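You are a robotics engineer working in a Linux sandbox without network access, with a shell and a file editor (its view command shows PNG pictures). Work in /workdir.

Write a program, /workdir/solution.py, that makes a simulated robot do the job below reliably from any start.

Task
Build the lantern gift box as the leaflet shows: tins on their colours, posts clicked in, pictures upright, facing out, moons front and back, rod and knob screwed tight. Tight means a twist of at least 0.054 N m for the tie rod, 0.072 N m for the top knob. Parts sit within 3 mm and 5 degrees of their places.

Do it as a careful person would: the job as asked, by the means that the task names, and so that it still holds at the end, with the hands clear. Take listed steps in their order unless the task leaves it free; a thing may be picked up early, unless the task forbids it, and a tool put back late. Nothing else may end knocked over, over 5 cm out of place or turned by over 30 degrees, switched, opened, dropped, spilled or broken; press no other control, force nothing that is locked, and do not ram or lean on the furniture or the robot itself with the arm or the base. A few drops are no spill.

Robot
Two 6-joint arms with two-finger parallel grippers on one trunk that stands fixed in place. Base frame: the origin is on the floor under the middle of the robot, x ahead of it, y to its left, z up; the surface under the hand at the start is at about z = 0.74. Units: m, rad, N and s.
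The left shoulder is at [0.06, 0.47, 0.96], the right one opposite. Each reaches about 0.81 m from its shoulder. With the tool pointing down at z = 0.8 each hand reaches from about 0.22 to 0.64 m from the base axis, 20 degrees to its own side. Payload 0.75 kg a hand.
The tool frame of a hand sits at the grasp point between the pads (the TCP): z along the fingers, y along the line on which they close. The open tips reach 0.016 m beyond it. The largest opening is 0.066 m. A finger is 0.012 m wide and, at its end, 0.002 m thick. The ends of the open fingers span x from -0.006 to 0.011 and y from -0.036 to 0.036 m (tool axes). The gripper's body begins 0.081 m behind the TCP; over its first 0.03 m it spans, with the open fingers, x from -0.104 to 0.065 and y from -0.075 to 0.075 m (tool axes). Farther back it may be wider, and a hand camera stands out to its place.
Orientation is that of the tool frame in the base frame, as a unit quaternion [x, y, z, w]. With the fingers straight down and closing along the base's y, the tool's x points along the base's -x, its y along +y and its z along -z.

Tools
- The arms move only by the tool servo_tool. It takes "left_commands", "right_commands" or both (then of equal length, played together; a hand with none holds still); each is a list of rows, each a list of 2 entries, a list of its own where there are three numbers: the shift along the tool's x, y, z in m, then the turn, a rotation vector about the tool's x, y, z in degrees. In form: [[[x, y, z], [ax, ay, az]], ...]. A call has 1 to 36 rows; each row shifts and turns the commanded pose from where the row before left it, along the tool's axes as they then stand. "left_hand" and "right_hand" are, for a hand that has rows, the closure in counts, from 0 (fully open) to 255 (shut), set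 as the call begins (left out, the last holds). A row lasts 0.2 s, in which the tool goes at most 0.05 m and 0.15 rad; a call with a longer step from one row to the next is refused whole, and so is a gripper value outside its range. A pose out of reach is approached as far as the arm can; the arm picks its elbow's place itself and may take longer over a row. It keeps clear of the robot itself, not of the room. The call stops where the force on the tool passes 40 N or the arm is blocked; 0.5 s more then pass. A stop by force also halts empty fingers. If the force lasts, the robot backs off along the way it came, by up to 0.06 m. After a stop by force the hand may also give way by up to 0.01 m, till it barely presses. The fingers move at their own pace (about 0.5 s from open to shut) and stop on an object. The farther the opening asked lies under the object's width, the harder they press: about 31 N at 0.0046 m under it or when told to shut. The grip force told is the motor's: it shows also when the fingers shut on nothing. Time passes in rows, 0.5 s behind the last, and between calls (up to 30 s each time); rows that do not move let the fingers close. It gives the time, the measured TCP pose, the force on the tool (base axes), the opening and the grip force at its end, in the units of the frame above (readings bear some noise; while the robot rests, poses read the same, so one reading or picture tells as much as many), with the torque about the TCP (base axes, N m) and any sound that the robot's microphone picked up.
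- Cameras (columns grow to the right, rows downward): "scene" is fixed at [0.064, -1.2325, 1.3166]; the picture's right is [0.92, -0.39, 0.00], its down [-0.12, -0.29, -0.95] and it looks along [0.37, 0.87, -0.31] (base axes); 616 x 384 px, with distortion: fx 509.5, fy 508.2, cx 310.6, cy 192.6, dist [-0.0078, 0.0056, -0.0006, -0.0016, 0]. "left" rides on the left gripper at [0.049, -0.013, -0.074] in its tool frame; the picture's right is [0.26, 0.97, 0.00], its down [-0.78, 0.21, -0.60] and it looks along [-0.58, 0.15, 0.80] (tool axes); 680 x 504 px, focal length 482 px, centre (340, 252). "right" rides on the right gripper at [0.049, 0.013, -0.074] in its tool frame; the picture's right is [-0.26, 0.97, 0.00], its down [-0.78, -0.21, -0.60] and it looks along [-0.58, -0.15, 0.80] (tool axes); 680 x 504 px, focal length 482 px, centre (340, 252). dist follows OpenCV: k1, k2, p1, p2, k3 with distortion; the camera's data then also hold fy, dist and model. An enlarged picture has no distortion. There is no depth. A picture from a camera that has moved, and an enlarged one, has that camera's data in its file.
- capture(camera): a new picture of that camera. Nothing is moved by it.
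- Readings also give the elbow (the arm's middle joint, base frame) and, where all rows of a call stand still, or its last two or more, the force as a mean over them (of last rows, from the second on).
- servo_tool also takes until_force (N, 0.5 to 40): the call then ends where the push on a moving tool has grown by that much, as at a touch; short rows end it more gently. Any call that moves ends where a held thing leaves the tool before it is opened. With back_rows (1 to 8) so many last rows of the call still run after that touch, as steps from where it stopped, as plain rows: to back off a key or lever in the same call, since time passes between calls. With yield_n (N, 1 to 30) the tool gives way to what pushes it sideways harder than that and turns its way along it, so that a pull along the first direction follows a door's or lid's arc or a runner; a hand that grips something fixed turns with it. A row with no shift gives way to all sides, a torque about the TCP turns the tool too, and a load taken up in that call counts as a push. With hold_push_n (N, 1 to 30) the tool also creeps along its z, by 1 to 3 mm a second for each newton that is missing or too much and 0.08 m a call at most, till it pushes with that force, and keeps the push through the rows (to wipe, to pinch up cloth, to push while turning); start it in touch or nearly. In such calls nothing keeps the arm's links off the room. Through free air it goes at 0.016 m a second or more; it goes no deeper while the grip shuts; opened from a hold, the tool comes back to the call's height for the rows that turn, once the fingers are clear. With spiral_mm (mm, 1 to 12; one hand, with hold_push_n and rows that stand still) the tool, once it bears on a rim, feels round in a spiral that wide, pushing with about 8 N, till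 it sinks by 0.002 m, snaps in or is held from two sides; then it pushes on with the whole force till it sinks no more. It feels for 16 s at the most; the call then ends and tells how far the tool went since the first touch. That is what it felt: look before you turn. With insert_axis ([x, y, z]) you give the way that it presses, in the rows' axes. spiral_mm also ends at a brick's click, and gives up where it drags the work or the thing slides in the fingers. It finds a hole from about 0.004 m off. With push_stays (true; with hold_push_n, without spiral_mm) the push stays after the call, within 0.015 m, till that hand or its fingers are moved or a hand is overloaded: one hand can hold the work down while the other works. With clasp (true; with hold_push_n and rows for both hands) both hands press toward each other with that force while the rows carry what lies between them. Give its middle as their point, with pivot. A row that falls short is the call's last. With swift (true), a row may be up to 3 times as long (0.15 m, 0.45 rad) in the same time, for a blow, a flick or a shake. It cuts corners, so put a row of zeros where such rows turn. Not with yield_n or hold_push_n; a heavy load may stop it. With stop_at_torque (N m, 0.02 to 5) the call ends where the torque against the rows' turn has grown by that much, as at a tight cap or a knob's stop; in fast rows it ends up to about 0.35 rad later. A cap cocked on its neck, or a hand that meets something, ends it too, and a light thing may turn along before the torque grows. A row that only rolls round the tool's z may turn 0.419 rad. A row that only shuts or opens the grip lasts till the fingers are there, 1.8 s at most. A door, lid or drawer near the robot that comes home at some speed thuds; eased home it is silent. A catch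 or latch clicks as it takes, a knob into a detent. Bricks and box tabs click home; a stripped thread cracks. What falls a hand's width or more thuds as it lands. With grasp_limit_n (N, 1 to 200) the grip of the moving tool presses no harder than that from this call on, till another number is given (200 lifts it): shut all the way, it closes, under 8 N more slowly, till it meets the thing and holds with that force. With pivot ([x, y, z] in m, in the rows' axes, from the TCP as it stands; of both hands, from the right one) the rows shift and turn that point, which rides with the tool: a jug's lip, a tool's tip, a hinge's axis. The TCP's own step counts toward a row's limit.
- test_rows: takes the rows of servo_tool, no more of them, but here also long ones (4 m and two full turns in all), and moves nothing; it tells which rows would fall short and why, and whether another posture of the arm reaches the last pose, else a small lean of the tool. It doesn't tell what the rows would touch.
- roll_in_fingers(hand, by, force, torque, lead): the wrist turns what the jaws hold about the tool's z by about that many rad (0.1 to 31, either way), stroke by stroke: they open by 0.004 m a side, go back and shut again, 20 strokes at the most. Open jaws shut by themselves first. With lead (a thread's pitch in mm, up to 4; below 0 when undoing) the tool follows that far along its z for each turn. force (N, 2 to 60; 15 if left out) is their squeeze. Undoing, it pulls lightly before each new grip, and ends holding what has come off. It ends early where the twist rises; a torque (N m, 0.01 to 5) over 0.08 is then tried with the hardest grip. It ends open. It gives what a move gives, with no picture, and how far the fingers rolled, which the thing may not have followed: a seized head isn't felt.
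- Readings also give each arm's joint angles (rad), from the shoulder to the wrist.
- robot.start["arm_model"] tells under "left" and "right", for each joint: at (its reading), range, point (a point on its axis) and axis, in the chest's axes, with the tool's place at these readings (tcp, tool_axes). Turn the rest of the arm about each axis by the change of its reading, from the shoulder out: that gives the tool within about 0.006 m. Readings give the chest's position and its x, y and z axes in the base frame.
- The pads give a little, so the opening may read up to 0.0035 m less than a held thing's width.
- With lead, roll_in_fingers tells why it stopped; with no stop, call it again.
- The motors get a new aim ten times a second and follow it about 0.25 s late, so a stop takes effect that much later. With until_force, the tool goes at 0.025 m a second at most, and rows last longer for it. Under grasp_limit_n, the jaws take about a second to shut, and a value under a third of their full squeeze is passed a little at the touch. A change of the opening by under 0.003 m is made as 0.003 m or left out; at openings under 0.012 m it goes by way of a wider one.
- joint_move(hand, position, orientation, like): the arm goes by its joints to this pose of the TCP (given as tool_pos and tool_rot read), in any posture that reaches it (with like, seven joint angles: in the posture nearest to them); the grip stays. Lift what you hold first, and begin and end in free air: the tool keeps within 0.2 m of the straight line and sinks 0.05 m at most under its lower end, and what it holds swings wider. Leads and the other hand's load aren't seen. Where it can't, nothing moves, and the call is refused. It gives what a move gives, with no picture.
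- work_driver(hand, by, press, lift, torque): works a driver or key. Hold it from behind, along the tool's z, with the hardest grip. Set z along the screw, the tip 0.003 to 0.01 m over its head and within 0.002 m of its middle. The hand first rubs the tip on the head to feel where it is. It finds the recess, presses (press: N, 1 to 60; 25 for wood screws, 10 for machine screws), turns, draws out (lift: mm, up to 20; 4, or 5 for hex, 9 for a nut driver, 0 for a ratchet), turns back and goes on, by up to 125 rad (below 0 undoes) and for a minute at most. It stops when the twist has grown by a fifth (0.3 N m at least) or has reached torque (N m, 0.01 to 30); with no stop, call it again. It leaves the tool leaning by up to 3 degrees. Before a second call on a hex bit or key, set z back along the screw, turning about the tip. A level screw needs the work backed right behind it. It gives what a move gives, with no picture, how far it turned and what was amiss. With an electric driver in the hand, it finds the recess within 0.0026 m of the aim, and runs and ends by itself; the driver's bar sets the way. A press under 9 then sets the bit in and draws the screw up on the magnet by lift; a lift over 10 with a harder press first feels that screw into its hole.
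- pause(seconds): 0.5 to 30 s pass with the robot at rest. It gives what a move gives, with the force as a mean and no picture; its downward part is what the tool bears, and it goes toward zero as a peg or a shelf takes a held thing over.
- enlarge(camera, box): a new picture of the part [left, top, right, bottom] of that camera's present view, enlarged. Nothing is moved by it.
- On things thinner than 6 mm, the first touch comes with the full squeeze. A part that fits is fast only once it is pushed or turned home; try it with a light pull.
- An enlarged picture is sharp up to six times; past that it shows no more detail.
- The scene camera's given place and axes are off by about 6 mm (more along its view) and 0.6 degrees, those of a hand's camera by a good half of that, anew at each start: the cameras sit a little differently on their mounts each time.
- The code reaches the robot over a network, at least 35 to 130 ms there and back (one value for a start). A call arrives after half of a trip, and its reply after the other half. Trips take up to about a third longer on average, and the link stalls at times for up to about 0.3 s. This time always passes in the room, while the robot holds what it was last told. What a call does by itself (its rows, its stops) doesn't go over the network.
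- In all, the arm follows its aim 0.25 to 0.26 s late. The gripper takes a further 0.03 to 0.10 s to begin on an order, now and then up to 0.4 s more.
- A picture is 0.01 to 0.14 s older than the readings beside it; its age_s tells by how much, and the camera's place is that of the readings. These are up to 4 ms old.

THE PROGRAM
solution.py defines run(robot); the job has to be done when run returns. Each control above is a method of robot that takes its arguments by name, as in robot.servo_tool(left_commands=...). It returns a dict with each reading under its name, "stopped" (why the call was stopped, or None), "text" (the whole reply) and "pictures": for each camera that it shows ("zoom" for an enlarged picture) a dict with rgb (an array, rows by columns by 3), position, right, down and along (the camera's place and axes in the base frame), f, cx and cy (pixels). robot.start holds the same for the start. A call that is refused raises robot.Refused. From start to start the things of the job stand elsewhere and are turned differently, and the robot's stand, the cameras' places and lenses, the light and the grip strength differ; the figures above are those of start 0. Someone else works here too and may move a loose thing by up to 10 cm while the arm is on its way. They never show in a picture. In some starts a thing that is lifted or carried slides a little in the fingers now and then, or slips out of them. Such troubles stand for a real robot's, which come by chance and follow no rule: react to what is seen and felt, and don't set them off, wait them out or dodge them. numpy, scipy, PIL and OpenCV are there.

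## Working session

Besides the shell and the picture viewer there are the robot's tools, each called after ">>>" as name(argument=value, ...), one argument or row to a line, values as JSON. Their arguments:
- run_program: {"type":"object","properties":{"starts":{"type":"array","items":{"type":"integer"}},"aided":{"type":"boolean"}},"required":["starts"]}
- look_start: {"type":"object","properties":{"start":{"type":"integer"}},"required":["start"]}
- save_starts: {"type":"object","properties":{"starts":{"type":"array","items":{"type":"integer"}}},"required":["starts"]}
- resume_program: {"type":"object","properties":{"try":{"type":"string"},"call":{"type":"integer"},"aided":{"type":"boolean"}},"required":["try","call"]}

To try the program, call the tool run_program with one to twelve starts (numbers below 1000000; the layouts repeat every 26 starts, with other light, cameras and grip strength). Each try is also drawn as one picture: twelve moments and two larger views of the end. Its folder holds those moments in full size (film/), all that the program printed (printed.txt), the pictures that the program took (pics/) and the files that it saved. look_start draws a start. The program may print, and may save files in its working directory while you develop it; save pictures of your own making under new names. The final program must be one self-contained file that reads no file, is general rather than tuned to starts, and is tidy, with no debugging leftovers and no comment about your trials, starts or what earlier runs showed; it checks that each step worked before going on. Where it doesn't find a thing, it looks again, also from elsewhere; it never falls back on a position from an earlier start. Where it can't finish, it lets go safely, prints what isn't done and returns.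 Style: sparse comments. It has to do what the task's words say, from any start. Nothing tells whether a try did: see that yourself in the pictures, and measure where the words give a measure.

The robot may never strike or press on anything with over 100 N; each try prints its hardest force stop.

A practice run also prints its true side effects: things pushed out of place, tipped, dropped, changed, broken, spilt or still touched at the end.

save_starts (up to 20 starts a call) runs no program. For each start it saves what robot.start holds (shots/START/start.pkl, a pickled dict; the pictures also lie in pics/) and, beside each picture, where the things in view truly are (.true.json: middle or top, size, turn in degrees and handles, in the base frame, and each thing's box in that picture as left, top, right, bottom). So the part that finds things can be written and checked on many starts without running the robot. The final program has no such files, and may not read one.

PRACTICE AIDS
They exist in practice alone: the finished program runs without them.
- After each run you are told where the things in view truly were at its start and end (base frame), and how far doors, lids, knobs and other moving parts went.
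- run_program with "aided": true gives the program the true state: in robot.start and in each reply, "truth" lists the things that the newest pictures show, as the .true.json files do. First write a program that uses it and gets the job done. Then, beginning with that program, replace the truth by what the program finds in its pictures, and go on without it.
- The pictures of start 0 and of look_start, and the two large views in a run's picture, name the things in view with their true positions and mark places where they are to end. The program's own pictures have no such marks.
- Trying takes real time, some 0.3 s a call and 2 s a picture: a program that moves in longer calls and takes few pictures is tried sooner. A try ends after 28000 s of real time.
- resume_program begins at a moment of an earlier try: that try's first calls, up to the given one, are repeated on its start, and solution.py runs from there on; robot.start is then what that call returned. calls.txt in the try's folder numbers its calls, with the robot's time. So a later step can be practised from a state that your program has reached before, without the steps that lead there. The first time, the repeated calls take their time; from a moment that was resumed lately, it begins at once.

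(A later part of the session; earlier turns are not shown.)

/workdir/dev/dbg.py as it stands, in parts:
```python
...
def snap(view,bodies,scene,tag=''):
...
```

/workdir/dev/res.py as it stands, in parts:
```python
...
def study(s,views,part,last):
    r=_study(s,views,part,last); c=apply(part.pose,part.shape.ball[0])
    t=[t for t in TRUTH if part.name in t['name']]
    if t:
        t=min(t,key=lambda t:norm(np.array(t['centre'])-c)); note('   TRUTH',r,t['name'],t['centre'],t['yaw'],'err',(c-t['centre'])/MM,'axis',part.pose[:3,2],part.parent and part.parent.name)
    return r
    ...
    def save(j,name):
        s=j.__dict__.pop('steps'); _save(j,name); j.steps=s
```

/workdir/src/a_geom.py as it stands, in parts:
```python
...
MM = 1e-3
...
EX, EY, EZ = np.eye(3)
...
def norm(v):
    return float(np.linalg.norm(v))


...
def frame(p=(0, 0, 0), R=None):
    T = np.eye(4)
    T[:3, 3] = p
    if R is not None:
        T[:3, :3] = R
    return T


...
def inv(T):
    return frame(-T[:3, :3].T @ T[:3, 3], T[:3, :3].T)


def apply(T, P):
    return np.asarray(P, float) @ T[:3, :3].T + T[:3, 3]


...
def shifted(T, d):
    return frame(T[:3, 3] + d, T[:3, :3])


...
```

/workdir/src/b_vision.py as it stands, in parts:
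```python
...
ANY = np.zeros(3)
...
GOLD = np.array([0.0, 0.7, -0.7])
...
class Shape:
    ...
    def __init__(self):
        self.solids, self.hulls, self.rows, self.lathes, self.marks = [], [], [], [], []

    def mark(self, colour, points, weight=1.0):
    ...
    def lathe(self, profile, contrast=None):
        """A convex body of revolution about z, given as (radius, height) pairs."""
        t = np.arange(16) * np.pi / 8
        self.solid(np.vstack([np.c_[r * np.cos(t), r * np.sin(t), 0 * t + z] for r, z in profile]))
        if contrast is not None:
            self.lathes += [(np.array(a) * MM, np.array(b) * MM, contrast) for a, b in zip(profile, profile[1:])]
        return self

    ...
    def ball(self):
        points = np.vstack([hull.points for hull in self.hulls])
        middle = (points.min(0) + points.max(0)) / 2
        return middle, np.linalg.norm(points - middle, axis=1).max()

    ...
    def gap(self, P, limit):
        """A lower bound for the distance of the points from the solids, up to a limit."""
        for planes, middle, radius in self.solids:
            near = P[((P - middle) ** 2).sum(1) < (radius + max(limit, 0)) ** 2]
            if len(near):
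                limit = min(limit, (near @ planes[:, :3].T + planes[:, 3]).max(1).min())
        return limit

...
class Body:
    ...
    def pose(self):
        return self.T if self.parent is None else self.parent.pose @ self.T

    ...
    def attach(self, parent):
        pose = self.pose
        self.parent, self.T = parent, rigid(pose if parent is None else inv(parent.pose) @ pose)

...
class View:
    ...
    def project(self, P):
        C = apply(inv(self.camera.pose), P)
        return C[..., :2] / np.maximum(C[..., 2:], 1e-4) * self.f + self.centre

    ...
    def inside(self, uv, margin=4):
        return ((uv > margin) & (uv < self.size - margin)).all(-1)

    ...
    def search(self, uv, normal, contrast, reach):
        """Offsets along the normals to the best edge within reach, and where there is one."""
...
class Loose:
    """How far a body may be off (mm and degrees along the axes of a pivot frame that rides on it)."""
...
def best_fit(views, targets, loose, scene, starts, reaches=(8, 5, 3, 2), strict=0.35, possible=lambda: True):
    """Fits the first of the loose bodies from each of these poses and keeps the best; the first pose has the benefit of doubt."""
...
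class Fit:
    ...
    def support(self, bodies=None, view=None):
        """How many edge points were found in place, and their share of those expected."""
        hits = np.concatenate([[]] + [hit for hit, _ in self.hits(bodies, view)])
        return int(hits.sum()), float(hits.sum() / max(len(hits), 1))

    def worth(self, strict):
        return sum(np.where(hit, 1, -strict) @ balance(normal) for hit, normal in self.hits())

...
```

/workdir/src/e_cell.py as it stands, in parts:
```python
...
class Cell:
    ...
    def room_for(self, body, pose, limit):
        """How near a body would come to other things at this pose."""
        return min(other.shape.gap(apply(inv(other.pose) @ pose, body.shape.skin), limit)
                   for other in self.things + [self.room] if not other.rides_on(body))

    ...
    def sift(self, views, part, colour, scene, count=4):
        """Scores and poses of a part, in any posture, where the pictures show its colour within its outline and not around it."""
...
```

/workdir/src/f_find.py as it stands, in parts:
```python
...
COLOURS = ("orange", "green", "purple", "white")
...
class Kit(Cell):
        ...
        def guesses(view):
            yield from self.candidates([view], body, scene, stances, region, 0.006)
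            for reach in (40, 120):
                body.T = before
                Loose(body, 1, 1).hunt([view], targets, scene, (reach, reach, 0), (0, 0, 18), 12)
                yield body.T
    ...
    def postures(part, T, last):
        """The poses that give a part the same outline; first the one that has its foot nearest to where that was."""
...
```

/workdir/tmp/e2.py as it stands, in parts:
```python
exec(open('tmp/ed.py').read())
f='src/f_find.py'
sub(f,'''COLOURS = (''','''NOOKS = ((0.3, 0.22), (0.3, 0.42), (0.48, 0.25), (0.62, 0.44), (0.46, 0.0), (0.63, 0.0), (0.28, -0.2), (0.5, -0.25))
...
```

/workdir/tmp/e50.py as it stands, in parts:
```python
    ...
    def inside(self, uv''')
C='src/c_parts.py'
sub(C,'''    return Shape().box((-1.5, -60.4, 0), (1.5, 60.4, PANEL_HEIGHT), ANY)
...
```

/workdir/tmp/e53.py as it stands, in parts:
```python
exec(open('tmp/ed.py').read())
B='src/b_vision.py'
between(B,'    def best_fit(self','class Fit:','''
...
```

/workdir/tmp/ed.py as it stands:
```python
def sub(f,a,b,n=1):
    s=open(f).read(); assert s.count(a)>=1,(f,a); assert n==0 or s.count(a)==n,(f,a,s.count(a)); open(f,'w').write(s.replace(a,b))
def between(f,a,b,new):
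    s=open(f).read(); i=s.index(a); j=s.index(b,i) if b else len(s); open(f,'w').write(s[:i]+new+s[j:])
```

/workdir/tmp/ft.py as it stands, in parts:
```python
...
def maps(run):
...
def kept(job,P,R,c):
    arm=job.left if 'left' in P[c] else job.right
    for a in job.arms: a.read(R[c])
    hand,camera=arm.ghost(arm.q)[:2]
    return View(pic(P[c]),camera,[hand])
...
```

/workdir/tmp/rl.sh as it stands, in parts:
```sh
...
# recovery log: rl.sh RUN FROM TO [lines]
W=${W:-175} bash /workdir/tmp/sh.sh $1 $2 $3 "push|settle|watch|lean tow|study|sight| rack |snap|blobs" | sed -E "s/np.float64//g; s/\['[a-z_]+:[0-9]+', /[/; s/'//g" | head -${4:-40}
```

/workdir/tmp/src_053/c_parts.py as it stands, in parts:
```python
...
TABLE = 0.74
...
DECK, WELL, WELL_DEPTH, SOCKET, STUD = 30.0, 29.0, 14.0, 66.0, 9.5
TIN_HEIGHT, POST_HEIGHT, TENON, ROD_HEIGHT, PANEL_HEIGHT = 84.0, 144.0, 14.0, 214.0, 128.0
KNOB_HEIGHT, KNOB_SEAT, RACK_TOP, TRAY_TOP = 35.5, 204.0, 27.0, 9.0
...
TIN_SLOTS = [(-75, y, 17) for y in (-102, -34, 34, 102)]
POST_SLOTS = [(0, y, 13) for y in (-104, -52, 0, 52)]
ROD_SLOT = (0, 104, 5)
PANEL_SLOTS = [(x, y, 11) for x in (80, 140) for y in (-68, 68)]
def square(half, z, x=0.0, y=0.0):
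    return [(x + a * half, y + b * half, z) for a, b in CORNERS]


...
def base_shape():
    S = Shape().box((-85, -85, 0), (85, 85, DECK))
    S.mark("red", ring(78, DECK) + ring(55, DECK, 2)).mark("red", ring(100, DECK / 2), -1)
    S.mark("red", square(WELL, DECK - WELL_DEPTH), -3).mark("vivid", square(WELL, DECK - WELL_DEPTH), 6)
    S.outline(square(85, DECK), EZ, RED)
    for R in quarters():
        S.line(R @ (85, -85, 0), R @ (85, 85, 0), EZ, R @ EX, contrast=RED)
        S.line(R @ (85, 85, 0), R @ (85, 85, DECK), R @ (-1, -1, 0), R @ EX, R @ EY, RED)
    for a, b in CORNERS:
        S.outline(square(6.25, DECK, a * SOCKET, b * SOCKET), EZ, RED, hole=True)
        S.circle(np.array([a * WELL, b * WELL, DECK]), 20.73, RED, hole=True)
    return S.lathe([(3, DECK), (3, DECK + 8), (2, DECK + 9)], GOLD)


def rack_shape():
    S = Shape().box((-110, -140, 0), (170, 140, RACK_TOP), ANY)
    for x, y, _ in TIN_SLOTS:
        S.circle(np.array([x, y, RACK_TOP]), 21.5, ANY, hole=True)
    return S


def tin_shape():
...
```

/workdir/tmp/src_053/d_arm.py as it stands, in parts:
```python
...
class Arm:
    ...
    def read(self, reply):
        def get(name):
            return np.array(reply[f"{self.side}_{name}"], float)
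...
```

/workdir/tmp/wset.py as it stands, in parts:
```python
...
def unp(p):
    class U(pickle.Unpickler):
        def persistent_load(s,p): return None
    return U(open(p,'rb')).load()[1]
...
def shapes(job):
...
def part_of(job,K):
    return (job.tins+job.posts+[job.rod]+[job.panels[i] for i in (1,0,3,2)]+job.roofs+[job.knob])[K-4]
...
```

```bash
cd /workdir && for d in runs/0[3-5]*; do if [ -f $d/log.txt ]; then n=$(grep -a -i -E "slipped|left the|has slid" $d/log.txt | cut -c1-150 | head -3); if [ -n "$n" ]; then echo "$d: $n"; fi; fi; done | cut -c1-220 | head -70
```

```text
runs/030_start0: [429]     left servo_tool STOP stopped in row 4 (left hand): the held thing left the tool; the commanded pose is now the measured one 
runs/044_start29: [117]     left servo_tool STOP stopped in row 17 (left hand): the held thing left the tool; the commanded pose is now the measured one heard: thud
runs/046_start48: [596]     left servo_tool STOP stopped in row 4 (left hand): the held thing left the tool; the commanded pose is now the measured one 
runs/047_start60: [565]     left servo_tool STOP stopped in row 3 (left hand): the held thing left the tool; the commanded pose is now the measured one 
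<run_path>.Lost: the panel slipped from the fingers
runs/047_start66: [543]     left servo_tool STOP stopped in row 3 (left hand): the held thing left the tool; the commanded pose is now the measured one 
<run_path>.Lost: the panel slipped from the fingers
runs/047_start67: [517]     left servo_tool STOP stopped in row 3 (left hand): the held thing left the tool; the commanded pose is now the measured one 
<run_path>.Lost: the panel slipped from the fingers
runs/049_start29: [161] RETRY the tin slipped from the fingers ['place_tin:1865', 'hold:1769', 'regrip:1799', 'grip:938', 'send:853', 'call:844']
runs/049_start50: [506] RETRY the panel has slid in the fingers ['place_panel:2056', 'slot_panel:2022', 'mind:1778']
runs/049_start56: [302] RETRY the post has slid in the fingers ['place_post:1884', 'lead_in:1839', 'mind:1778']
runs/049_start60: [759]     right servo_tool STOP stopped in row 8 (right hand): the held thing left the tool; the commanded pose is now the measured one 
[759] RETRY the large roof slipped from the fingers ['place_roof:2068', 'hold:1766', 'take:1758', 'move:909', 'follow:877', 'send:853', 'call:844']
[1033] RETRY the knob has slid in the fingers ['place_knob:2149', 'seek:1930', 'mind:1778']
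runs/050_start62: [308] RETRY the rod has slid in the fingers ['place_rod:2053', 'mind:1838']
[499] RETRY the panel has slid in the fingers ['place_panel:2125', 'slot_panel:2089', 'mind:1838']
[625] RETRY the panel has slid in the fingers ['place_panel:2125', 'slot_panel:2089', 'mind:1838']
runs/050_start70: [553]     left servo_tool STOP stopped in row 34 (left hand): the held thing left the tool; the commanded pose is now the measured one heard: thud
[553] RETRY the panel slipped from the fingers ['place_panel:2124', 'regrip:1846', 'travel:1192', 'follow:923', 'send:899', 'call:890']
runs/050_start72: [266] RETRY the post has slid in the fingers ['place_post:1950', 'lead_in:1904', 'mind:1838']
runs/050_start74: [356] RETRY the rod has slid in the fingers ['place_rod:2055', 'seek:1996', 'mind:1838']
runs/051_start81: [420] RETRY the rod has slid in the fingers ['place_rod:2090', 'seek:2023', 'mind:1861']
runs/051_start82: [283] RETRY the rod has slid in the fingers ['place_rod:2088', 'mind:1861']
runs/051_start85: [499] RETRY the panel has slid in the fingers ['place_panel:2160', 'slot_panel:2124', 'mind:1861']
runs/053_start108: [557] RETRY the panel has slid in the fingers ['place_panel:2177', 'slot_panel:2141', 'mind:1877']
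runs/053_start111: [116] RETRY the tin has slid in the fingers ['place_tin:1984', 'lead_in:1956', 'mind:1877']
runs/053_start112: [387] RETRY the rod has slid in the fingers ['place_rod:2107', 'seek:2048', 'mind:1877']
runs/053_start114: [404] RETRY the rod has slid in the fingers ['place_rod:2107', 'seek:2040', 'mind:1877']
runs/055_start110: [1047]     right servo_tool STOP stopped in row 1 (right hand): the held thing left the tool; the commanded pose is now the measured one 
runs/056_start116: [96] RETRY the tin has slid in the fingers ['place_tin:1984', 'lead_in:1956', 'mind:1877']
[138] RETRY the tin has slid in the fingers ['place_tin:1984', 'lead_in:1956', 'mind:1877']
runs/056_start119: [673] RETRY the panel has slid in the fingers ['place_panel:2177', 'slot_panel:2141', 'mind:1877']
runs/056_start120: [93]     left servo_tool STOP stopped in row 5 (left hand): the held thing left the tool; the commanded pose is now the measured one 
[93] RETRY the tin slipped from the fingers ['place_tin:1983', 'hold:1864', 'take:1856', 'lift:972', 'follow:934', 'send:910', 'call:901']
runs/056_start121: [603]     left servo_tool STOP stopped in row 30 (left hand): the held thing left the tool; the commanded pose is now the measured one 
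[603] RETRY the panel slipped from the fingers ['place_panel:2176', 'regrip:1886', 'travel:1218', 'follow:934', 'send:910', 'call:901']
runs/056_start123: [638] RETRY the panel has slid in the fingers ['place_panel:2177', 'slot_panel:2141', 'mind:1877']
runs/056_start125: [198]     left servo_tool STOP stopped in row 6 (left hand): the held thing left the tool; the commanded pose is now the measured one 
[198] RETRY the tin slipped from the fingers ['place_tin:1983', 'hold:1864', 'take:1856', 'lift:972', 'follow:934', 'send:910', 'call:901']
runs/056_start126: [185] RETRY the tin has slid in the fingers ['place_tin:1984', 'lead_in:1956', 'mind:1877']
[841]     right servo_tool STOP stopped in row 6 (right hand): the held thing left the tool; the commanded pose is now the measured one 
[841] RETRY the knob slipped from the fingers ['place_knob:2259', 'hold:1864', 'take:1856', 'lift:972', 'follow:934', 'send:910', 'call:901']
runs/057_start120: [92]     left servo_tool STOP stopped in row 6 (left hand): the held thing left the tool; the commanded pose is now the measured one 
[92] RETRY the tin slipped from the fingers ['place_tin:2144', 'hold:1983', 'take:1974', 'lift:1000', 'follow:962', 'send:938', 'call:929']
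runs/059_start125: [200]     left servo_tool STOP stopped in row 6 (left hand): the held thing left the tool; the commanded pose is now the measured one 
[200] RETRY the tin slipped from the fingers ['place_tin:2153', 'lead_in:2121', 'travel:1246', 'follow:962', 'send:938', 'call:929']
```

```bash
cd /workdir && cat tmp/sh.sh; for s in 22 1 3 7 12 27 6 28 24; do echo "== $s"; grep -a -E "DROP|OUTCOME|TRUTH" runs/060_start$s/log.txt | awk '/DROP/{n=0} {n++; if (n<=3 || /OUTCOME/) print}' | sed -E 's/np.float64//g' | cut -c1-190; done | head -150
```

```text
#!/bin/bash
# usage: sh.sh RUN FROM TO [exclude]
awk -v a=$2 -v b=$3 '{ if (match($0,/^\[[0-9]+\]/)) { n=substr($0,2,RLENGTH-2)+0 } if (n>=a && n<=b) print }' /workdir/runs/$1/log.txt | grep -vE "viewpoint|^ \[|SAVED|candidate${4:+|$4}" | sed -E 's/  +/ /g; s/\[ /[/g; s/([0-9]\.[0-9]{2})[0-9]+/\1/g' | cut -c1-${W:-190}
== 22
[93] DROP tin lift [0.47 0.3  0.79]
[106]    TRUTH (False, array([0.47, 0.3 ])) tea tin [0.474, 0.301, 0.799] -91.0 err [-2.44 -2.43 31.07] axis [0.   0.01 1.  ] None
[110]    TRUTH (False, array([0.47, 0.3 ])) tea tin [0.474, 0.301, 0.799] -91.0 err [-2.44 -2.43 31.07] axis [0.   0.01 1.  ] None
[516] OUTCOME the orange tin lift the tin isn't where it was 432
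[530] DROP tin way [0.31 0.06 0.83]
[543]    TRUTH (False, array([0.25, 0.04])) tea tin [0.471, 0.096, 0.799] -90.0 err [-154.34  -44.18   72.57] axis [ 0.1  -0.09  0.99] None
[547]    TRUTH (False, array([0.25, 0.04])) tea tin [0.471, 0.096, 0.799] -90.0 err [-154.34  -44.18   72.57] axis [ 0.1  -0.09  0.99] None
[597] OUTCOME the green tin way ok 76
[610] DROP tin end [0.3  0.02 0.81]
[628]    TRUTH (False, array([0.3 , 0.07])) tea tin [0.302, 0.065, 0.792] 7.0 err [  5.9  -34.91  10.09] axis [ 0. -0.  1.] None
[632]    TRUTH (True, None) tea tin [0.302, 0.065, 0.792] 7.0 err [-2.36  2.51  1.58] axis [ 0.12 -0.99  0.01] None
[693] OUTCOME the purple tin end ok 96
[703] DROP tin way [0.38 0.01 0.87]
[716]    TRUTH (True, None) tea tin [0.479, -0.132, 0.76] 113.0 err [-3.67 -1.98  1.02] axis [-0.92 -0.39 -0.01] None
[761] OUTCOME the white tin way ok 68
[798] DROP post way [0.42 0.08 0.91]
[812]    TRUTH (False, array([0.51, 0.21])) corner post [0.346, 0.068, 0.83] 179.0 err [ 78.33  14.02 154.73] axis [0.05 0.09 1.  ] None
[816]    TRUTH (False, array([0.4 , 0.14])) corner post [0.346, 0.068, 0.83] 179.0 err [ 78.33  14.02 154.73] axis [0.05 0.09 1.  ] None
[888] OUTCOME post 2 way ok 101
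[927] DROP post lift [0.54 0.25 0.78]
[941]    TRUTH (True, None) corner post [0.547, 0.249, 0.825] -90.0 err [ 0.52 -2.57 25.75] axis [-0.  0.  1.] None
[954]    TRUTH (True, None) corner post [0.547, 0.249, 0.825] -90.0 err [ 0.66 -3.02 23.09] axis [-0.01  0.    1.  ] None
[987] OUTCOME post 4 lift no way to take the post 69
== 1
[71] DROP tin lift [0.45 0.36 0.77]
[84]    TRUTH (False, array([0.45, 0.36])) tea tin [0.458, 0.355, 0.799] -88.0 err [-6.64  2.85 12.26] axis [0.01 0.   1.  ] None
[88]    TRUTH (False, array([0.45, 0.36])) tea tin [0.458, 0.355, 0.799] -88.0 err [-6.64  2.85 12.26] axis [0.01 0.   1.  ] None
[488] OUTCOME the orange tin lift ok 427
[499] DROP tin end [0.25 0.04 0.8 ]
[517]    TRUTH (False, array([0.26, 0.05])) tea tin [0.256, 0.043, 0.804] -116.0 err [ -6.42 -13.54  -2.59] axis [0. 0. 1.] None
[521]    TRUTH (False, array([0.26, 0.04])) tea tin [0.256, 0.043, 0.804] -116.0 err [ -6.42 -13.54  -2.59] axis [0. 0. 1.] None
[1185] OUTCOME the green tin end the tin is nowhere to be seen 697
[1198] DROP tin lift [0.46 0.29 0.79]
[1211]    TRUTH (False, array([0.46, 0.29])) tea tin [0.461, 0.287, 0.799] -88.0 err [-5.16  3.64 30.06] axis [ 0. -0.  1.] None
[1215]    TRUTH (False, array([0.45, 0.29])) tea tin [0.461, 0.287, 0.799] -88.0 err [-5.16  3.64 30.06] axis [ 0. -0.  1.] None
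[1662] OUTCOME the purple tin lift the tin isn't where it was 472
[1677] DROP tin lift [0.46 0.15 0.78]
[1690]    TRUTH (False, array([0.47, 0.15])) tea tin [0.466, 0.151, 0.799] -88.0 err [-3.61  3.71 19.82] axis [ 0.01 -0.01  1.  ] None
[1694]    TRUTH (False, array([0.47, 0.15])) tea tin [0.466, 0.151, 0.799] -88.0 err [-3.61  3.71 19.82] axis [ 0.01 -0.01  1.  ] None
[1751] OUTCOME the white tin lift no way to take the tin 84
[1793] DROP post way [0.48 0.24 1.03]
[1806]    TRUTH (False, array([0.48, 0.23])) corner post [0.479, 0.238, 0.839] -27.0 err [ -1.31   3.69 259.88] axis [ 0. -0.  1.] None
[1810]    TRUTH (False, array([0.47, 0.25])) corner post [0.479, 0.238, 0.839] -27.0 err [ -1.31   3.69 259.88] axis [ 0. -0.  1.] None
[1843] OUTCOME post 2 way ok 62
== 3
[70] DROP tin lift [0.44 0.34 0.79]
[83]    TRUTH (True, None) tea tin [0.481, 0.325, 0.787] -131.0 err [-5.54 -3.81  1.62] axis [ 0.75 -0.66 -0.02] None
[144]    TRUTH (False, array([0.3 , 0.03])) tea tin [0.452, 0.143, 0.799] -90.0 err [-140.84 -114.96    1.35] axis [ 0. -0.  1.] None
[718] OUTCOME the orange tin lift the tin is nowhere to be seen 656
[735] DROP tin lift [0.46 0.22 0.79]
[748]    TRUTH (False, array([0.46, 0.21])) tea tin [0.465, 0.218, 0.799] -85.0 err [-9.08 -2.99 29.52] axis [ 0. -0.  1.] None
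[752]    TRUTH (False, array([0.45, 0.22])) tea tin [0.465, 0.218, 0.799] -85.0 err [-9.08 -2.99 29.52] axis [ 0. -0.  1.] None
[1196] OUTCOME the green tin lift the tin isn't where it was 473
[1210] DROP tin way [0.43 0.19 0.88]
[1223]    TRUTH (False, array([0.42, 0.22])) tea tin [0.465, 0.219, 0.799] -88.0 err [-32.57 -29.42 126.19] axis [-0.04 -0.    1.  ] None
[1227]    TRUTH (False, array([0.42, 0.22])) tea tin [0.465, 0.219, 0.799] -88.0 err [-32.57 -29.42 126.19] axis [-0.04 -0.    1.  ] None
[1885] OUTCOME the purple tin way the tin is nowhere to be seen 684
[1908] OUTCOME the white tin way no way to take the tin 18
[1952] DROP post way [0.48 0.15 0.91]
[1965]    TRUTH (False, array([0.53, 0.2 ])) corner post [0.541, 0.245, 0.825] -96.0 err [-63.56 -92.11 161.04] axis [-0.03  0.01  1.  ] None
[1969]    TRUTH (False, array([0.5 , 0.18])) corner post [0.541, 0.245, 0.825] -96.0 err [-63.56 -92.11 161.04] axis [-0.03  0.01  1.  ] None
[2117] OUTCOME post 2 way ok 177
[2126] DROP post lift [0.53 0.24 0.78]
[2140]    TRUTH (False, array([0.54, 0.24])) corner post [0.542, 0.246, 0.825] -97.0 err [-6.68 -4.91 30.69] axis [ 0.01 -0.    1.  ] None
[2144]    TRUTH (False, array([0.54, 0.24])) corner post [0.542, 0.246, 0.825] -97.0 err [-6.68 -4.91 30.69] axis [ 0.01 -0.    1.  ] None
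[2276] OUTCOME post 3 lift ok 159
[2285] DROP post end [ 0.22 -0.07  0.8 ]
[2303]    TRUTH (True, None) corner post [0.187, 0.014, 0.749] -3.0 err [ -3.1  -20.04  23.36] axis [ 0.    0.97 -0.26] None
[2319] OUTCOME post 4 end no way to take the post 43
== 7
[72] DROP tin way [0.44 0.26 0.9 ]
[85]    TRUTH (False, array([0.44, 0.26])) tea tin [0.444, 0.251, 0.799] -83.0 err [ -1.71   6.54 140.85] axis [-0.01 -0.    1.  ] None
[89]    TRUTH (False, array([0.44, 0.26])) tea tin [0.444, 0.251, 0.799] -83.0 err [ -1.71   6.54 140.85] axis [-0.01 -0.    1.  ] None
[638] OUTCOME the orange tin way the tin isn't where it was 577
[653] DROP tin end [ 0.25 -0.03  0.81]
[670]    TRUTH (False, array([ 0.24, -0.02])) tea tin [0.454, 0.048, 0.799] -87.0 err [-201.65  -75.35    1.12] axis [-0. -0.  1.] None
[674]    TRUTH (False, array([ 0.26, -0.01])) tea tin [0.454, 0.048, 0.799] -87.0 err [-201.65  -75.35    1.12] axis [-0. -0.  1.] None
[793] OUTCOME the green tin end ok 150
[829] DROP tin lift [0.45 0.05 0.77]
[843]    TRUTH (False, array([0.46, 0.04])) tea tin [0.454, 0.047, 0.799] -86.0 err [-4.16  6.59  9.6 ] axis [ 0.01 -0.01  1.  ] None
[847]    TRUTH (False, array([0.45, 0.03])) tea tin [0.454, 0.047, 0.799] -86.0 err [-4.16  6.59  9.6 ] axis [ 0.01 -0.01  1.  ] None
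[943] OUTCOME the white tin lift ok 124
[949] DROP post lift [0.53 0.06 0.78]
[963]    TRUTH (True, None) corner post [0.53, 0.049, 0.825] -87.0 err [-1.06  4.5  26.75] axis [-0.  0.  1.] None
[976]    TRUTH (True, None) corner post [0.53, 0.049, 0.825] -87.0 err [-0.3   3.51 19.75] axis [-0.  0.  1.] None
[1074] OUTCOME post 1 lift the post isn't where it was 131
== 12
[78] DROP tin lift [0.47 0.26 0.77]
[91]    TRUTH (False, array([0.47, 0.26])) tea tin [0.464, 0.259, 0.799] -87.0 err [ 3.9  -2.5  15.71] axis [-0.  0.  1.] None
[95]    TRUTH (False, array([0.47, 0.26])) tea tin [0.464, 0.259, 0.799] -87.0 err [ 3.9  -2.5  15.71] axis [-0.  0.  1.] None
[554] OUTCOME the orange tin lift ok 487
[564] DROP tin lift [0.47 0.12 0.78]
[578]    TRUTH (True, None) tea tin [0.499, 0.104, 0.787] -130.0 err [ 5.06 -1.88  2.64] axis [ 0.76 -0.64 -0.02] None
[638] OUTCOME the green tin lift ok 84
[648] DROP tin way [0.32 0.02 0.81]
[666]    TRUTH (True, None) tea tin [0.29, 0.058, 0.792] -146.0 err [ 5.43 -0.78  0.39] axis [-0.56  0.83 -0.01] None
[711] OUTCOME the purple tin way ok 73
[722] DROP tin end [ 0.31 -0.03  0.81]
[739]    TRUTH (False, array([ 0.33, -0.04])) tea tin [0.315, -0.027, 0.803] -131.0 err [-1.67 -1.53 -1.52] axis [ 0. -0.  1.] None
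[743]    TRUTH (False, array([ 0.33, -0.03])) tea tin [0.315, -0.027, 0.803] -131.0 err [-1.67 -1.53 -1.52] axis [ 0. -0.  1.] None
[1472] OUTCOME the white tin end the tin is nowhere to be seen 761
[1637] DROP post lift [0.58 0.11 0.94]
[1650]    TRUTH (False, array([0.52, 0.17])) corner post [0.583, 0.109, 0.822] -88.0 err [-16.96  -0.02  52.32] axis [-0.2   0.   -0.98] None
[1654]    TRUTH (False, array([0.53, 0.3 ])) corner post [0.583, 0.109, 0.822] -88.0 err [-16.96  -0.02  52.32] axis [-0.2   0.   -0.98] None
[1860] OUTCOME post 2 lift ok 343
[2001] DROP rod end [ 0.28 -0.01  0.86]
[2019]    TRUTH (False, array([ 0.2, -0. ])) tie rod [0.199, 0.001, 0.827] -101.0 err [85.81 -1.3  53.23] axis [-0. -0.  1.] None
[2023]    TRUTH (False, array([0.19, 0.  ])) tie rod [0.199, 0.001, 0.827] -101.0 err [85.81 -1.3  53.23] axis [-0. -0.  1.] None
[2562] OUTCOME the tie rod end the rod is nowhere to be seen 571
== 27
[96] DROP tin lift [0.46 0.22 0.78]
[110]    TRUTH (False, array([0.46, 0.22])) tea tin [0.464, 0.219, 0.799] -76.0 err [-6.12  2.63 27.45] axis [ 0.01 -0.01  1.  ] None
[114]    TRUTH (False, array([0.46, 0.23])) tea tin [0.464, 0.219, 0.799] -76.0 err [-6.12  2.63 27.45] axis [ 0.01 -0.01  1.  ] None
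[550] OUTCOME the green tin lift the tin isn't where it was 463
[591] DROP tin lift [0.46 0.16 0.77]
[605]    TRUTH (True, None) tea tin [0.499, 0.133, 0.787] -120.0 err [-0.8   3.04  0.78] axis [ 0.87 -0.48 -0.02] None
[666] OUTCOME the white tin lift ok 85
[678] DROP post way [0.42 0.07 0.81]
[692]    TRUTH (False, array([0.24, 0.13])) corner post [0.401, 0.125, 0.749] -155.0 err [ 10.87 -43.02 130.54] axis [-0.15  0.1   0.98] None
[696]    TRUTH (True, None) corner post [0.401, 0.125, 0.749] -155.0 err [-2.34  1.44  2.98] axis [-0.43  0.9   0.01] None
[742] OUTCOME post 1 way ok 76
[755] DROP post way [0.51 0.18 0.86]
[768]    TRUTH (True, None) corner post [0.513, 0.177, 0.839] -88.0 err [-0.26  1.78 -1.07] axis [0. 0. 1.] None
[794] OUTCOME post 2 way ok 52
[807] DROP post way [ 0.37 -0.04  0.81]
[824]    TRUTH (True, None) corner post [0.368, -0.107, 0.749] -107.0 err [ 1.57 -0.67 -0.03] axis [-0.89 -0.46 -0.01] None
[863]    TRUTH (True, None) corner post [0.507, -0.022, 0.749] 120.0 err [-0.24  1.51  0.68] axis [ 0.87  0.5  -0.02] None
[937] OUTCOME post 3 way ok 143
[947] DROP post lift [0.53 0.31 0.78]
[961]    TRUTH (True, None) corner post [0.534, 0.308, 0.825] -89.0 err [ 0.05  2.33 20.26] axis [-0.  0.  1.] None
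[974]    TRUTH (True, None) corner post [0.534, 0.308, 0.825] -89.0 err [-1.68  2.64 13.07] axis [ 0.  0. -1.] None
[988] OUTCOME post 4 lift no way to take the post 51
== 6
[74] DROP tin lift [0.45 0.25 0.79]
[87]    TRUTH (True, None) tea tin [0.478, 0.223, 0.787] -136.0 err [-0.72 -3.66  1.65] axis [ 0.69 -0.72 -0.01] None
[152] OUTCOME the orange tin lift ok 87
[162] DROP tin lift [0.46 0.11 0.77]
[176]    TRUTH (True, None) tea tin [0.463, 0.114, 0.799] -74.0 err [-3.   -1.82  9.21] axis [-0.03 -0.02  1.  ] None
[188]    TRUTH (False, array([0.46, 0.11])) tea tin [0.463, 0.114, 0.799] -74.0 err [-3.   -1.82  9.21] axis [-0.03 -0.02  1.  ] None
[451] OUTCOME the green tin lift ok 299
[463] DROP tin way [0.36 0.01 0.88]
[476]    TRUTH (True, None) tea tin [0.411, 0.014, 0.778] -107.0 err [ 0.94 -3.82 -0.84] axis [ 0.89 -0.01  0.45] None
[521] OUTCOME the purple tin way ok 70
[581] DROP post way [0.44 0.09 0.95]
[595]    TRUTH (False, array([0.44, 0.1 ])) corner post [0.44, 0.096, 0.839] -108.0 err [ -1.64  -8.34 182.79] axis [ 0.01 -0.07  1.  ] None
[599]    TRUTH (True, None) corner post [0.44, 0.096, 0.839] -108.0 err [-0.8  -4.28  0.33] axis [-0.  0.  1.] None
[625] OUTCOME post 2 way ok 56
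[707] DROP rod end [ 0.29 -0.    0.86]
[725]    TRUTH (True, None) tie rod [0.2, -0.004, 0.827] -81.0 err [ 83.88 150.19   4.46] axis [ 0.42 -0.61 -0.67] None
```

```bash
cd /workdir && ls runs/060_start22 | head -40; ls runs/060_start22/*.txt; cat tmp/wset.py | head -50; tail -5 runs/060_start22/calls.txt
```

```text
calls.txt
fail11.pkl
fail4.pkl
film
film.png
log.txt
pics
printed.txt
s0003_1_sight.jpg
s0005_2_sight.jpg
s0007_3_sight.jpg
s0009_4_sight.jpg
s0011_5_sight.jpg
s0016_6_sight.jpg
s0018_7_sight.jpg
s0020_8_sight.jpg
s0022_9_sight.jpg
s0024_10_sight.jpg
s0028_11_sight.jpg
s0030_12_sight.jpg
s0035_13_roof.jpg
s0035_14_roof.jpg
s0035_15_roof.jpg
s0035_16_roof.jpg
s0038_17_take.jpg
s0054_18_sight.jpg
s0056_19_sight.jpg
s0059_20_sight.jpg
s0061_21_sight.jpg
s0065_22_take.jpg
s0077_23_sight.jpg
s0079_24_sight.jpg
s0082_25_sight.jpg
s0084_26_sight.jpg
s0087_27_take.jpg
s0102_28_sight.jpg
s0106_29_loose.jpg
s0106_30_loose.jpg
s0110_31_loose.jpg
s0110_32_loose.jpg
runs/060_start22/calls.txt
runs/060_start22/log.txt
runs/060_start22/printed.txt
# cases of watch() rebuilt from a run's log, trace and pictures
import os; os.environ['OMP_NUM_THREADS']=os.environ['OPENBLAS_NUM_THREADS']='1'
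import sys,re,glob,json,pickle,time,copy
os.makedirs('/workdir/tmp/w%d'%os.getpid(),exist_ok=True); os.chdir('/workdir/tmp/w%d'%os.getpid())
exec(compile(open(os.environ.get('SOL','/workdir/solution.py')).read(),'/workdir/solution.py','exec'))
cv2.setNumThreads(1)
import builtins; builtins.CLASSES=globals()
from PIL import Image
def unp(p):
    class U(pickle.Unpickler):
        def persistent_load(s,p): return None
    return U(open(p,'rb')).load()[1]
SH={}
def shapes(job):
    for b in job.things+[job.knob]:
        if b.name not in SH:
            SH[b.name]={'post':post_shape,'rod':rod_shape,'base':base_shape,'knob':knob_shape,'tin':tin_shape,'panel':panel_shape,'rack':rack_shape,
                'large roof':lambda:roof_shape(*LARGE_ROOF),'small roof':lambda:roof_shape(*SMALL_ROOF)}[b.name]()
        b.shape=SH[b.name]
    for k in('moon','blossoms'):
        if k not in SH: SH[k]=panel_shape(k)
    for b in job.panels: b.shape=SH['moon' if b in job.moons else 'blossoms']
def part_of(job,K):
    return (job.tins+job.posts+[job.rod]+[job.panels[i] for i in (1,0,3,2)]+job.roofs+[job.knob])[K-4]
def pic(f):
    j=json.load(open(f[:-3]+'json')); j['rgb']=np.array(Image.open(f).convert('RGB')); return j
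def cases(run,names=None,every=1,only=None):
    d='/workdir/runs/'+run+'/'
    calls=[l.split()[3] for l in open(d+'calls.txt') if l[0].isdigit()]
    nums=[int(l.split()[0]) for l in open(d+'calls.txt') if l[0].isdigit()]
    files=sorted((f for f in glob.glob(d+'pics/*.png') if not os.path.basename(f).startswith('000_')),key=lambda f:int(os.path.basename(f).split('_')[0]))
    T=pickle.load(open(d+'trace.pkl','rb')); P={}; R={}; i=k=0
    for n,c in zip(nums,calls):
        if c=='capture': P[n]=files[k]; k+=1; R[n]=T[i-1][3] if i else None
        else: i+=1
    K=None; cnt=0
    for l in open(d+'log.txt'):
        w=l.split()
        if len(w)>2 and w[1]=='STEP': K=int(w[2]); job=None; dB=np.eye(4); dP=np.eye(4)
        if len(w)>2 and w[1]=='watch':
            c=int(w[0][1:-1]); m=re.findall(r'\[([^\[\]]*)\]',l)
            dB=dB@twist(np.array(m[-1].split(),float)*spread(1,1))
            dp=twist(np.array(m[-2].split(),float)*spread(1,1))
            cnt+=1
            if (names and not any(n in l.split('[')[1] for n in names)) or cnt%every or (only and c not in only): continue
            if job is None:
                job=unp(d+f'step{K}.pkl'); B0=job.base.T.copy(); shapes(job); part=part_of(job,K)
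                if os.path.exists(d+f'step{K+1}.pkl'):
                    j2=unp(d+f'step{K+1}.pkl'); part.grip,part.goal=part_of(j2,K).grip,part_of(j2,K).goal
                    if j2.rack is not None: job.rack.T=j2.rack.T
988 2059.5 s servo_tool
989 2060.4 s servo_tool
990 2062.7 s servo_tool
991 2063.7 s servo_tool
992 2064.6 s servo_tool
```

```bash
cd /workdir && cat > tmp/crop.py <<'E'
# crop.py RUN call x y z half [call ...] : raw pictures cropped around a point
exec(open('/workdir/tmp/ft.py').read().split("if __name__")[0])
out=[]
a=sys.argv[1:]
while a:
    run,K,c,x,y,z,h=a[:7]; a=a[7:]
    job=unp(f'/workdir/runs/{run}/step{K}.pkl'); shapes(job); P,R=maps(run); v=kept(job,P,R,int(c))
    u=v.project(np.array([float(x),float(y),float(z)])).astype(int); h=int(h)
    im=np.pad(v.rgb,((300,300),(300,300),(0,0)))[u[1]+300-h:u[1]+300+h,u[0]+300-h:u[0]+300+h]
    out.append(cv2.resize(im,(400,400),interpolation=cv2.INTER_CUBIC))
while len(out)%4: out.append(out[0]*0)
Image.fromarray(np.vstack([np.hstack(out[i:i+4]) for i in range(0,len(out),4)])).save('/workdir/tmp/m.png')
E
python tmp/crop.py 060_start22 7 714 .479 -.132 .76 110  060_start22 7 716 .479 -.132 .76 110 060_start22 6 630 .302 .065 .79 110 060_start22 6 632 .302 .065 .79 110 060_start6 4 85 .478 .223 .787 110 060_start6 4 87 .478 .223 .787 110 060_start27 7 603 .499 .133 .787 110 060_start27 7 605 .499 .133 .787 110
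```

```text
(no output)
```

View /workdir/tmp/m.png

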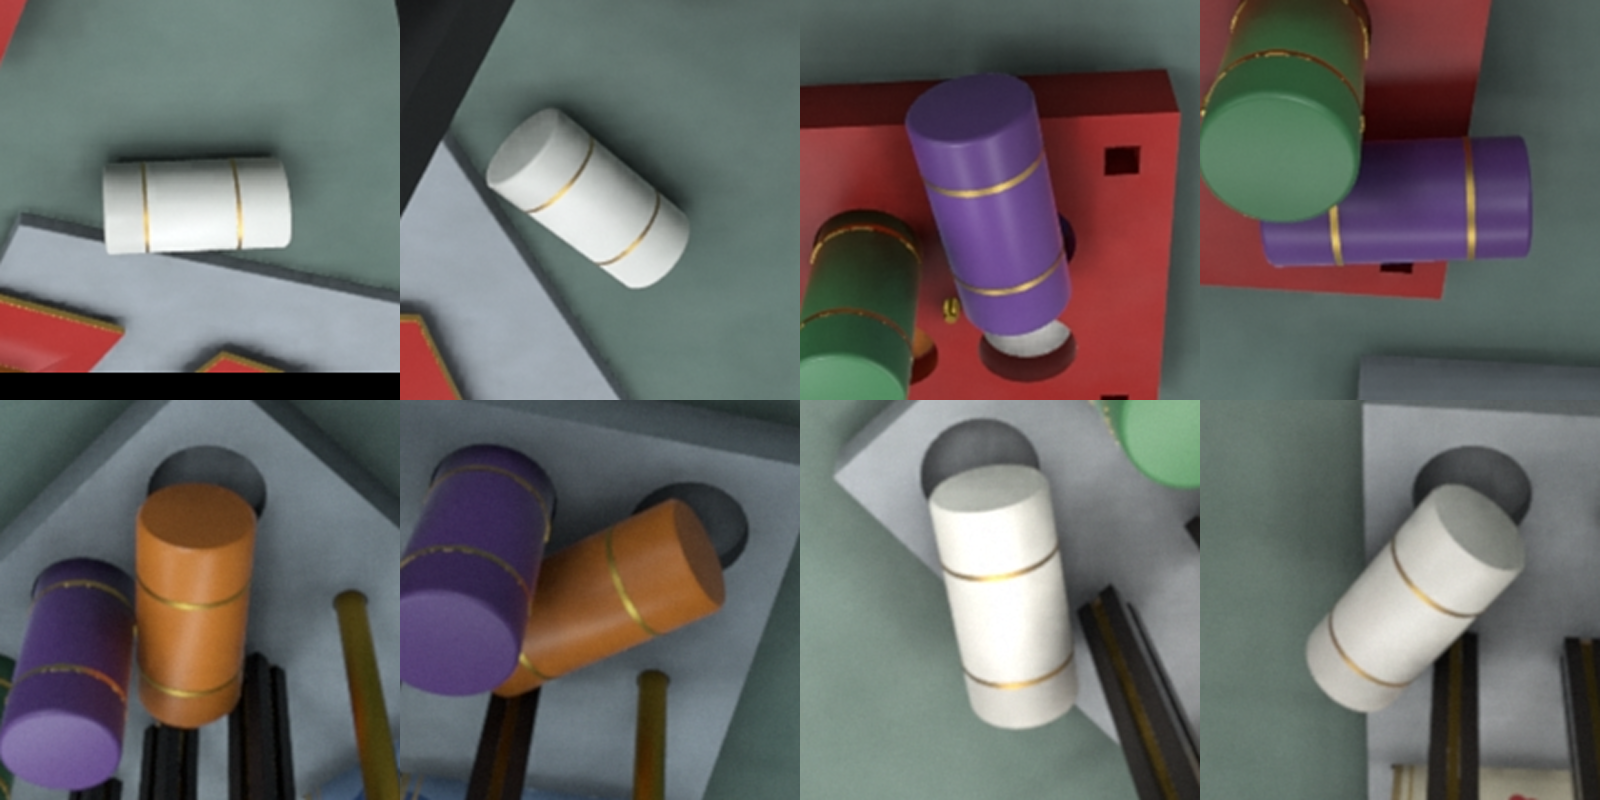

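```bash
cd /workdir && cat tmp/ed.py; cp -r src tmp/src_060; cat > tmp/e1.py <<'E'
exec(open('/workdir/tmp/ed.py').read())
between('f_find','    def study(self, views, part, last):','    @staticmethod\n    def postures','''    def seats(self, part):
        """The free holes that a part may have dropped into: its pose in each, and what that belongs to."""
        kin = [other for other in self.things if other.name == part.name]
        goals = [frame(well) for well in self.wells] if part in self.tins else [] if part.goal is None else [part.goal]
        seats = [(other.slot, self.rack) for other in kin] + [(goal, self.base) for goal in goals]
        return [(T, body) for T, body in seats if all(other is part or norm(other.place - apply(body.pose, T[:3, 3])) > 0.01 for other in kin)]

    def rests(self, part, seats):
        """Whether a part neither floats nor sinks into anything but a hole."""
        T = part.T
        for seat, body in seats:
            if norm(apply(inv(body.pose @ seat), apply(T, part.shape.corners[np.argsort(apply(T, part.shape.corners)[:, 2])[:4]]).mean(0))[:2]) < 0.008 + part.width / 2:
                T = shifted(T, EZ * (body.shape.top - seat[2, 3]))
        return -0.005 < min(self.room_for(part, T, 0.01), apply(T, part.shape.corners)[:, 2].min() - TABLE) < 0.006

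''')
E
echo
```

```text
def sub(f,a,b,n=1):
    s=open(f).read(); assert s.count(a)>=1,(f,a); assert n==0 or s.count(a)==n,(f,a,s.count(a)); open(f,'w').write(s.replace(a,b))
def between(f,a,b,new):
    s=open(f).read(); i=s.index(a); j=s.index(b,i) if b else len(s); open(f,'w').write(s[:i]+new+s[j:])
```

```bash
cd /workdir && cat > tmp/e1.py <<'E'
exec(open('/workdir/tmp/ed.py').read())
F='src/f_find.py'
between(F,'    def study(self, views, part, last):','    @staticmethod\n    def postures','''    def clearance(self, part):
        """How far a loose part is from resting on anything; below zero if it sinks in."""
        skin = apply(part.T, part.shape.skin)
        return min([skin[:, 2].min() - TABLE] + [other.shape.gap(other.shape.unsunk(apply(inv(other.pose), skin)), 0.01)
                                                 for other in self.things + [self.room] if other is not part])

    def study(self, views, part, last):
        """Fits a loose part where it may stand, lean or lie. Tells whether it is found, else where a closer look may pay."""
        scene, middle = [self.room] + self.things, part.shape.ball[0]
        colour = COLOURS[self.tins.index(part)] if part in self.tins else {"post": "dark", "rod": "gold", "panel": "painted"}[part.name]
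        blobs, choices, fits = self.sift(views, part, colour, scene), [], [(-np.inf, 0, 0, last)]
        seats = [body.pose @ frame(floor) for body in (self.rack, self.base) for name, floor, *_ in body.shape.holes if name == part.name]
        for part.T in [last] + seats:
            if self.clearance(part) > -0.005 and all(view.inside(view.project(apply(part.T, middle)), 40) for view in views):
                choices.append([part.T] + Loose(part, 1, 1).guesses(views, [part], scene, 0, (14, 14, 0), 12, 2))
        loose = [Loose(part, 5, 8, frame(middle)), Loose(views[1].camera, 1, 0.2)]
        for starts in choices + [self.postures(part, T, last) for _, T in blobs]:
            fit = best_fit(views, [part], loose, scene, starts, (14, 10, 7, 5, 3, 2))
            note("   study", part.name, fit.fits, fit.support(), apply(part.T, middle) / MM, part.T[:3, 2], round(self.clearance(part) / MM, 1))  #dbg
            if abs(self.clearance(part)) < 0.006:
                fits.append((fit.worth(0.35), *fit.support(), part.T))
        _, hits, share, part.T = max(fits, key=lambda fit: fit[0])
        self.stats = _, hits, share  #dbg
        note("   blobs", [(round(float(s), 2), apply(T, middle) / MM) for s, T in blobs], hits, share)  #dbg
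        for view in views: snap(view, [part], scene, "loose")  #dbg
        if hits < 70 or share < 0.5:
            part.T = last
            return False, apply(blobs[0][1], middle)[:2] if blobs and blobs[0][0] > 0.2 else None
        for name, floor, *_ in self.rack.shape.holes:
            if name == part.name and norm(apply(self.rack.T, floor) - part.place) < 0.007 and part.T[2, 2] > 0.997:
                part.parent, part.slot = self.rack, frame(floor)
                part.T = part.slot
                break
        return True, None

''')
F='src/b_vision.py'
sub(F,'''        self.solids, self.hulls, self.rows, self.lathes, self.marks = [], [], [], [], []
''','''        self.solids, self.hulls, self.rows, self.lathes, self.marks, self.holes = [], [], [], [], [], []

    def bore(self, name, floors, top, radius, length=0.0):
        """Holes for parts of this name, which may be drawn out along y."""
        self.holes += [(name, np.array(floor) * MM, (top - floor[2]) * MM, radius * MM, length * MM) for floor in floors]
        return self

    def unsunk(self, P):
        """The points, those in or over a hole raised by its depth."""
        for _, floor, depth, radius, length in self.holes:
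            x, y, _ = np.abs(P - floor).T
            P = P + np.outer(np.hypot(x, np.maximum(y - length / 2, 0)) < radius + 0.004, EZ * depth)
        return P
''')
F='src/c_parts.py'
sub(F,'''    return S.lathe([(3, DECK), (3, DECK + 8), (2, DECK + 9)], GOLD)''','''    S.bore("tin", square(WELL, DECK - WELL_DEPTH), DECK, 21).bore("post", square(SOCKET, DECK - TENON), DECK, 9)
    return S.lathe([(3, DECK), (3, DECK + 8), (2, DECK + 9)], GOLD)''')
sub(F,'''21.5, ANY, hole=True)
    return S
''','''21.5, ANY, hole=True)
    S.bore("tin", TIN_SLOTS, RACK_TOP, 21.5).bore("post", POST_SLOTS, RACK_TOP, 9).bore("rod", [ROD_SLOT], RACK_TOP, 7)
    return S.bore("panel", PANEL_SLOTS, RACK_TOP, 3, 121)
''')
E
python tmp/e1.py && python build.py dev/aided.py dev/full.py && cat > tmp/fall.py <<'E'
# all studies of drop runs again: fall.py RUN... 
exec(open('/workdir/tmp/ft.py').read().split("if __name__")[0])
note=(lambda *a:None) if not os.environ.get('V') else print
if not os.environ.get('V'): snap=lambda *a:None
only=os.environ.get('C')
for run in sys.argv[1:]:
    d='/workdir/runs/'+run+'/'; P,R=maps(run); K=None; bad=False
    for l in open(d+'log.txt',errors='ignore'):
        w=l.split()
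        if len(w)<2: continue
        if w[1]=='STEP': K=int(w[2]); n=0; last=None
        if w[1]=='OUTCOME' and ' ok ' not in l: break
        if w[1]=='DROP': p=np.array(re.findall(r'\[([^\[\]]*)\]',l)[-1].split(),float)
        if w[1]=='TRUTH':
            c=int(w[0][1:-1]); n+=1
            if n>2 or (only and str(c) not in only.split()): continue
            job=unp(d+f'step{K}.pkl'); shapes(job); part=part_of(job,K); part.attach(None)
            last=frame(p,part.T[:3,:3]); part.T=last
            if os.path.exists(d+f'step{K+1}.pkl'): j2=unp(d+f'step{K+1}.pkl'); job.rack.T=j2.rack.T
            t=np.array(eval(re.search(r'(tin|post|rod|panel) (\[[^\]]*\])',l).group(2)))
            t0=time.time(); r=job.study([kept(job,P,R,c-2),kept(job,P,R,c)] if c-2 in P else [kept(job,P,R,max(k for k in P if k<c)),kept(job,P,R,c)],part,last)
            m=apply(part.pose,part.shape.ball[0])
            print(run[9:],c,part.name,'was',w[2][1:5],'now',r[0],np.round(job.stats,2),'err',((m-t)/MM).round() if r[0] else r[1],part.pose[:3,2].round(2),part.parent and part.parent.name,round(job.clearance(part)/MM,1) if r[0] and not part.parent else '',round(time.time()-t0),flush=True)
E
(python tmp/fall.py 060_start{22,1,3,7,12,27} > tmp/o1.txt 2>&1 &) ; python tmp/fall.py 060_start{6,28,24,0,2,9} > tmp/o2.txt 2>&1; sleep 20; cat tmp/o1.txt tmp/o2.txt | cut -c1-150
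```

```text
Traceback (most recent call last):
  File "/workdir/tmp/fall.py", line 21, in <module>
    t0=time.time(); r=job.study([kept(job,P,R,c-2),kept(job,P,R,c)] if c-2 in P else [kept(job,P,R,max(k for k in P if k<c)),kept(job,P,R,c)],part,las
                      ~~~~~~~~~^^^^^^^^^^^^^^^^^^^^^^^^^^^^^^^^^^^^^^^^^^^^^^^^^^^^^^^^^^^^^^^^^^^^^^^^^^^^^^^^^^^^^^^^^^^^^^^^^^^^^^^^^^^^^^^^^^^^^^^
  File "/workdir/solution.py", line 1702, in study
    if self.clearance(part) > -0.005 and all(view.inside(view.project(apply(part.T, middle)), 40) for view in views):
       ~~~~~~~~~~~~~~^^^^^^
  File "/workdir/solution.py", line 1692, in clearance
    return min([skin[:, 2].min() - TABLE] + [other.shape.gap(other.shape.unsunk(apply(inv(other.pose), skin)), 0.01)
                                                             ~~~~~~~~~~~~~~~~~~^^^^^^^^^^^^^^^^^^^^^^^^^^^^^^
  File "/workdir/solution.py", line 161, in unsunk
    for _, floor, depth, radius, length in self.holes:
                                           ^^^^^^^^^^
AttributeError: 'Shape' object has no attribute 'holes'. Did you mean: 'hides'?
Traceback (most recent call last):
  File "/workdir/tmp/fall.py", line 21, in <module>
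    t0=time.time(); r=job.study([kept(job,P,R,c-2),kept(job,P,R,c)] if c-2 in P else [kept(job,P,R,max(k for k in P if k<c)),kept(job,P,R,c)],part,las
                      ~~~~~~~~~^^^^^^^^^^^^^^^^^^^^^^^^^^^^^^^^^^^^^^^^^^^^^^^^^^^^^^^^^^^^^^^^^^^^^^^^^^^^^^^^^^^^^^^^^^^^^^^^^^^^^^^^^^^^^^^^^^^^^^^
  File "/workdir/solution.py", line 1702, in study
    if self.clearance(part) > -0.005 and all(view.inside(view.project(apply(part.T, middle)), 40) for view in views):
       ~~~~~~~~~~~~~~^^^^^^
  File "/workdir/solution.py", line 1692, in clearance
    return min([skin[:, 2].min() - TABLE] + [other.shape.gap(other.shape.unsunk(apply(inv(other.pose), skin)), 0.01)
                                                             ~~~~~~~~~~~~~~~~~~^^^^^^^^^^^^^^^^^^^^^^^^^^^^^^
  File "/workdir/solution.py", line 161, in unsunk
    for _, floor, depth, radius, length in self.holes:
                                           ^^^^^^^^^^
AttributeError: 'Shape' object has no attribute 'holes'. Did you mean: 'hides'?
```

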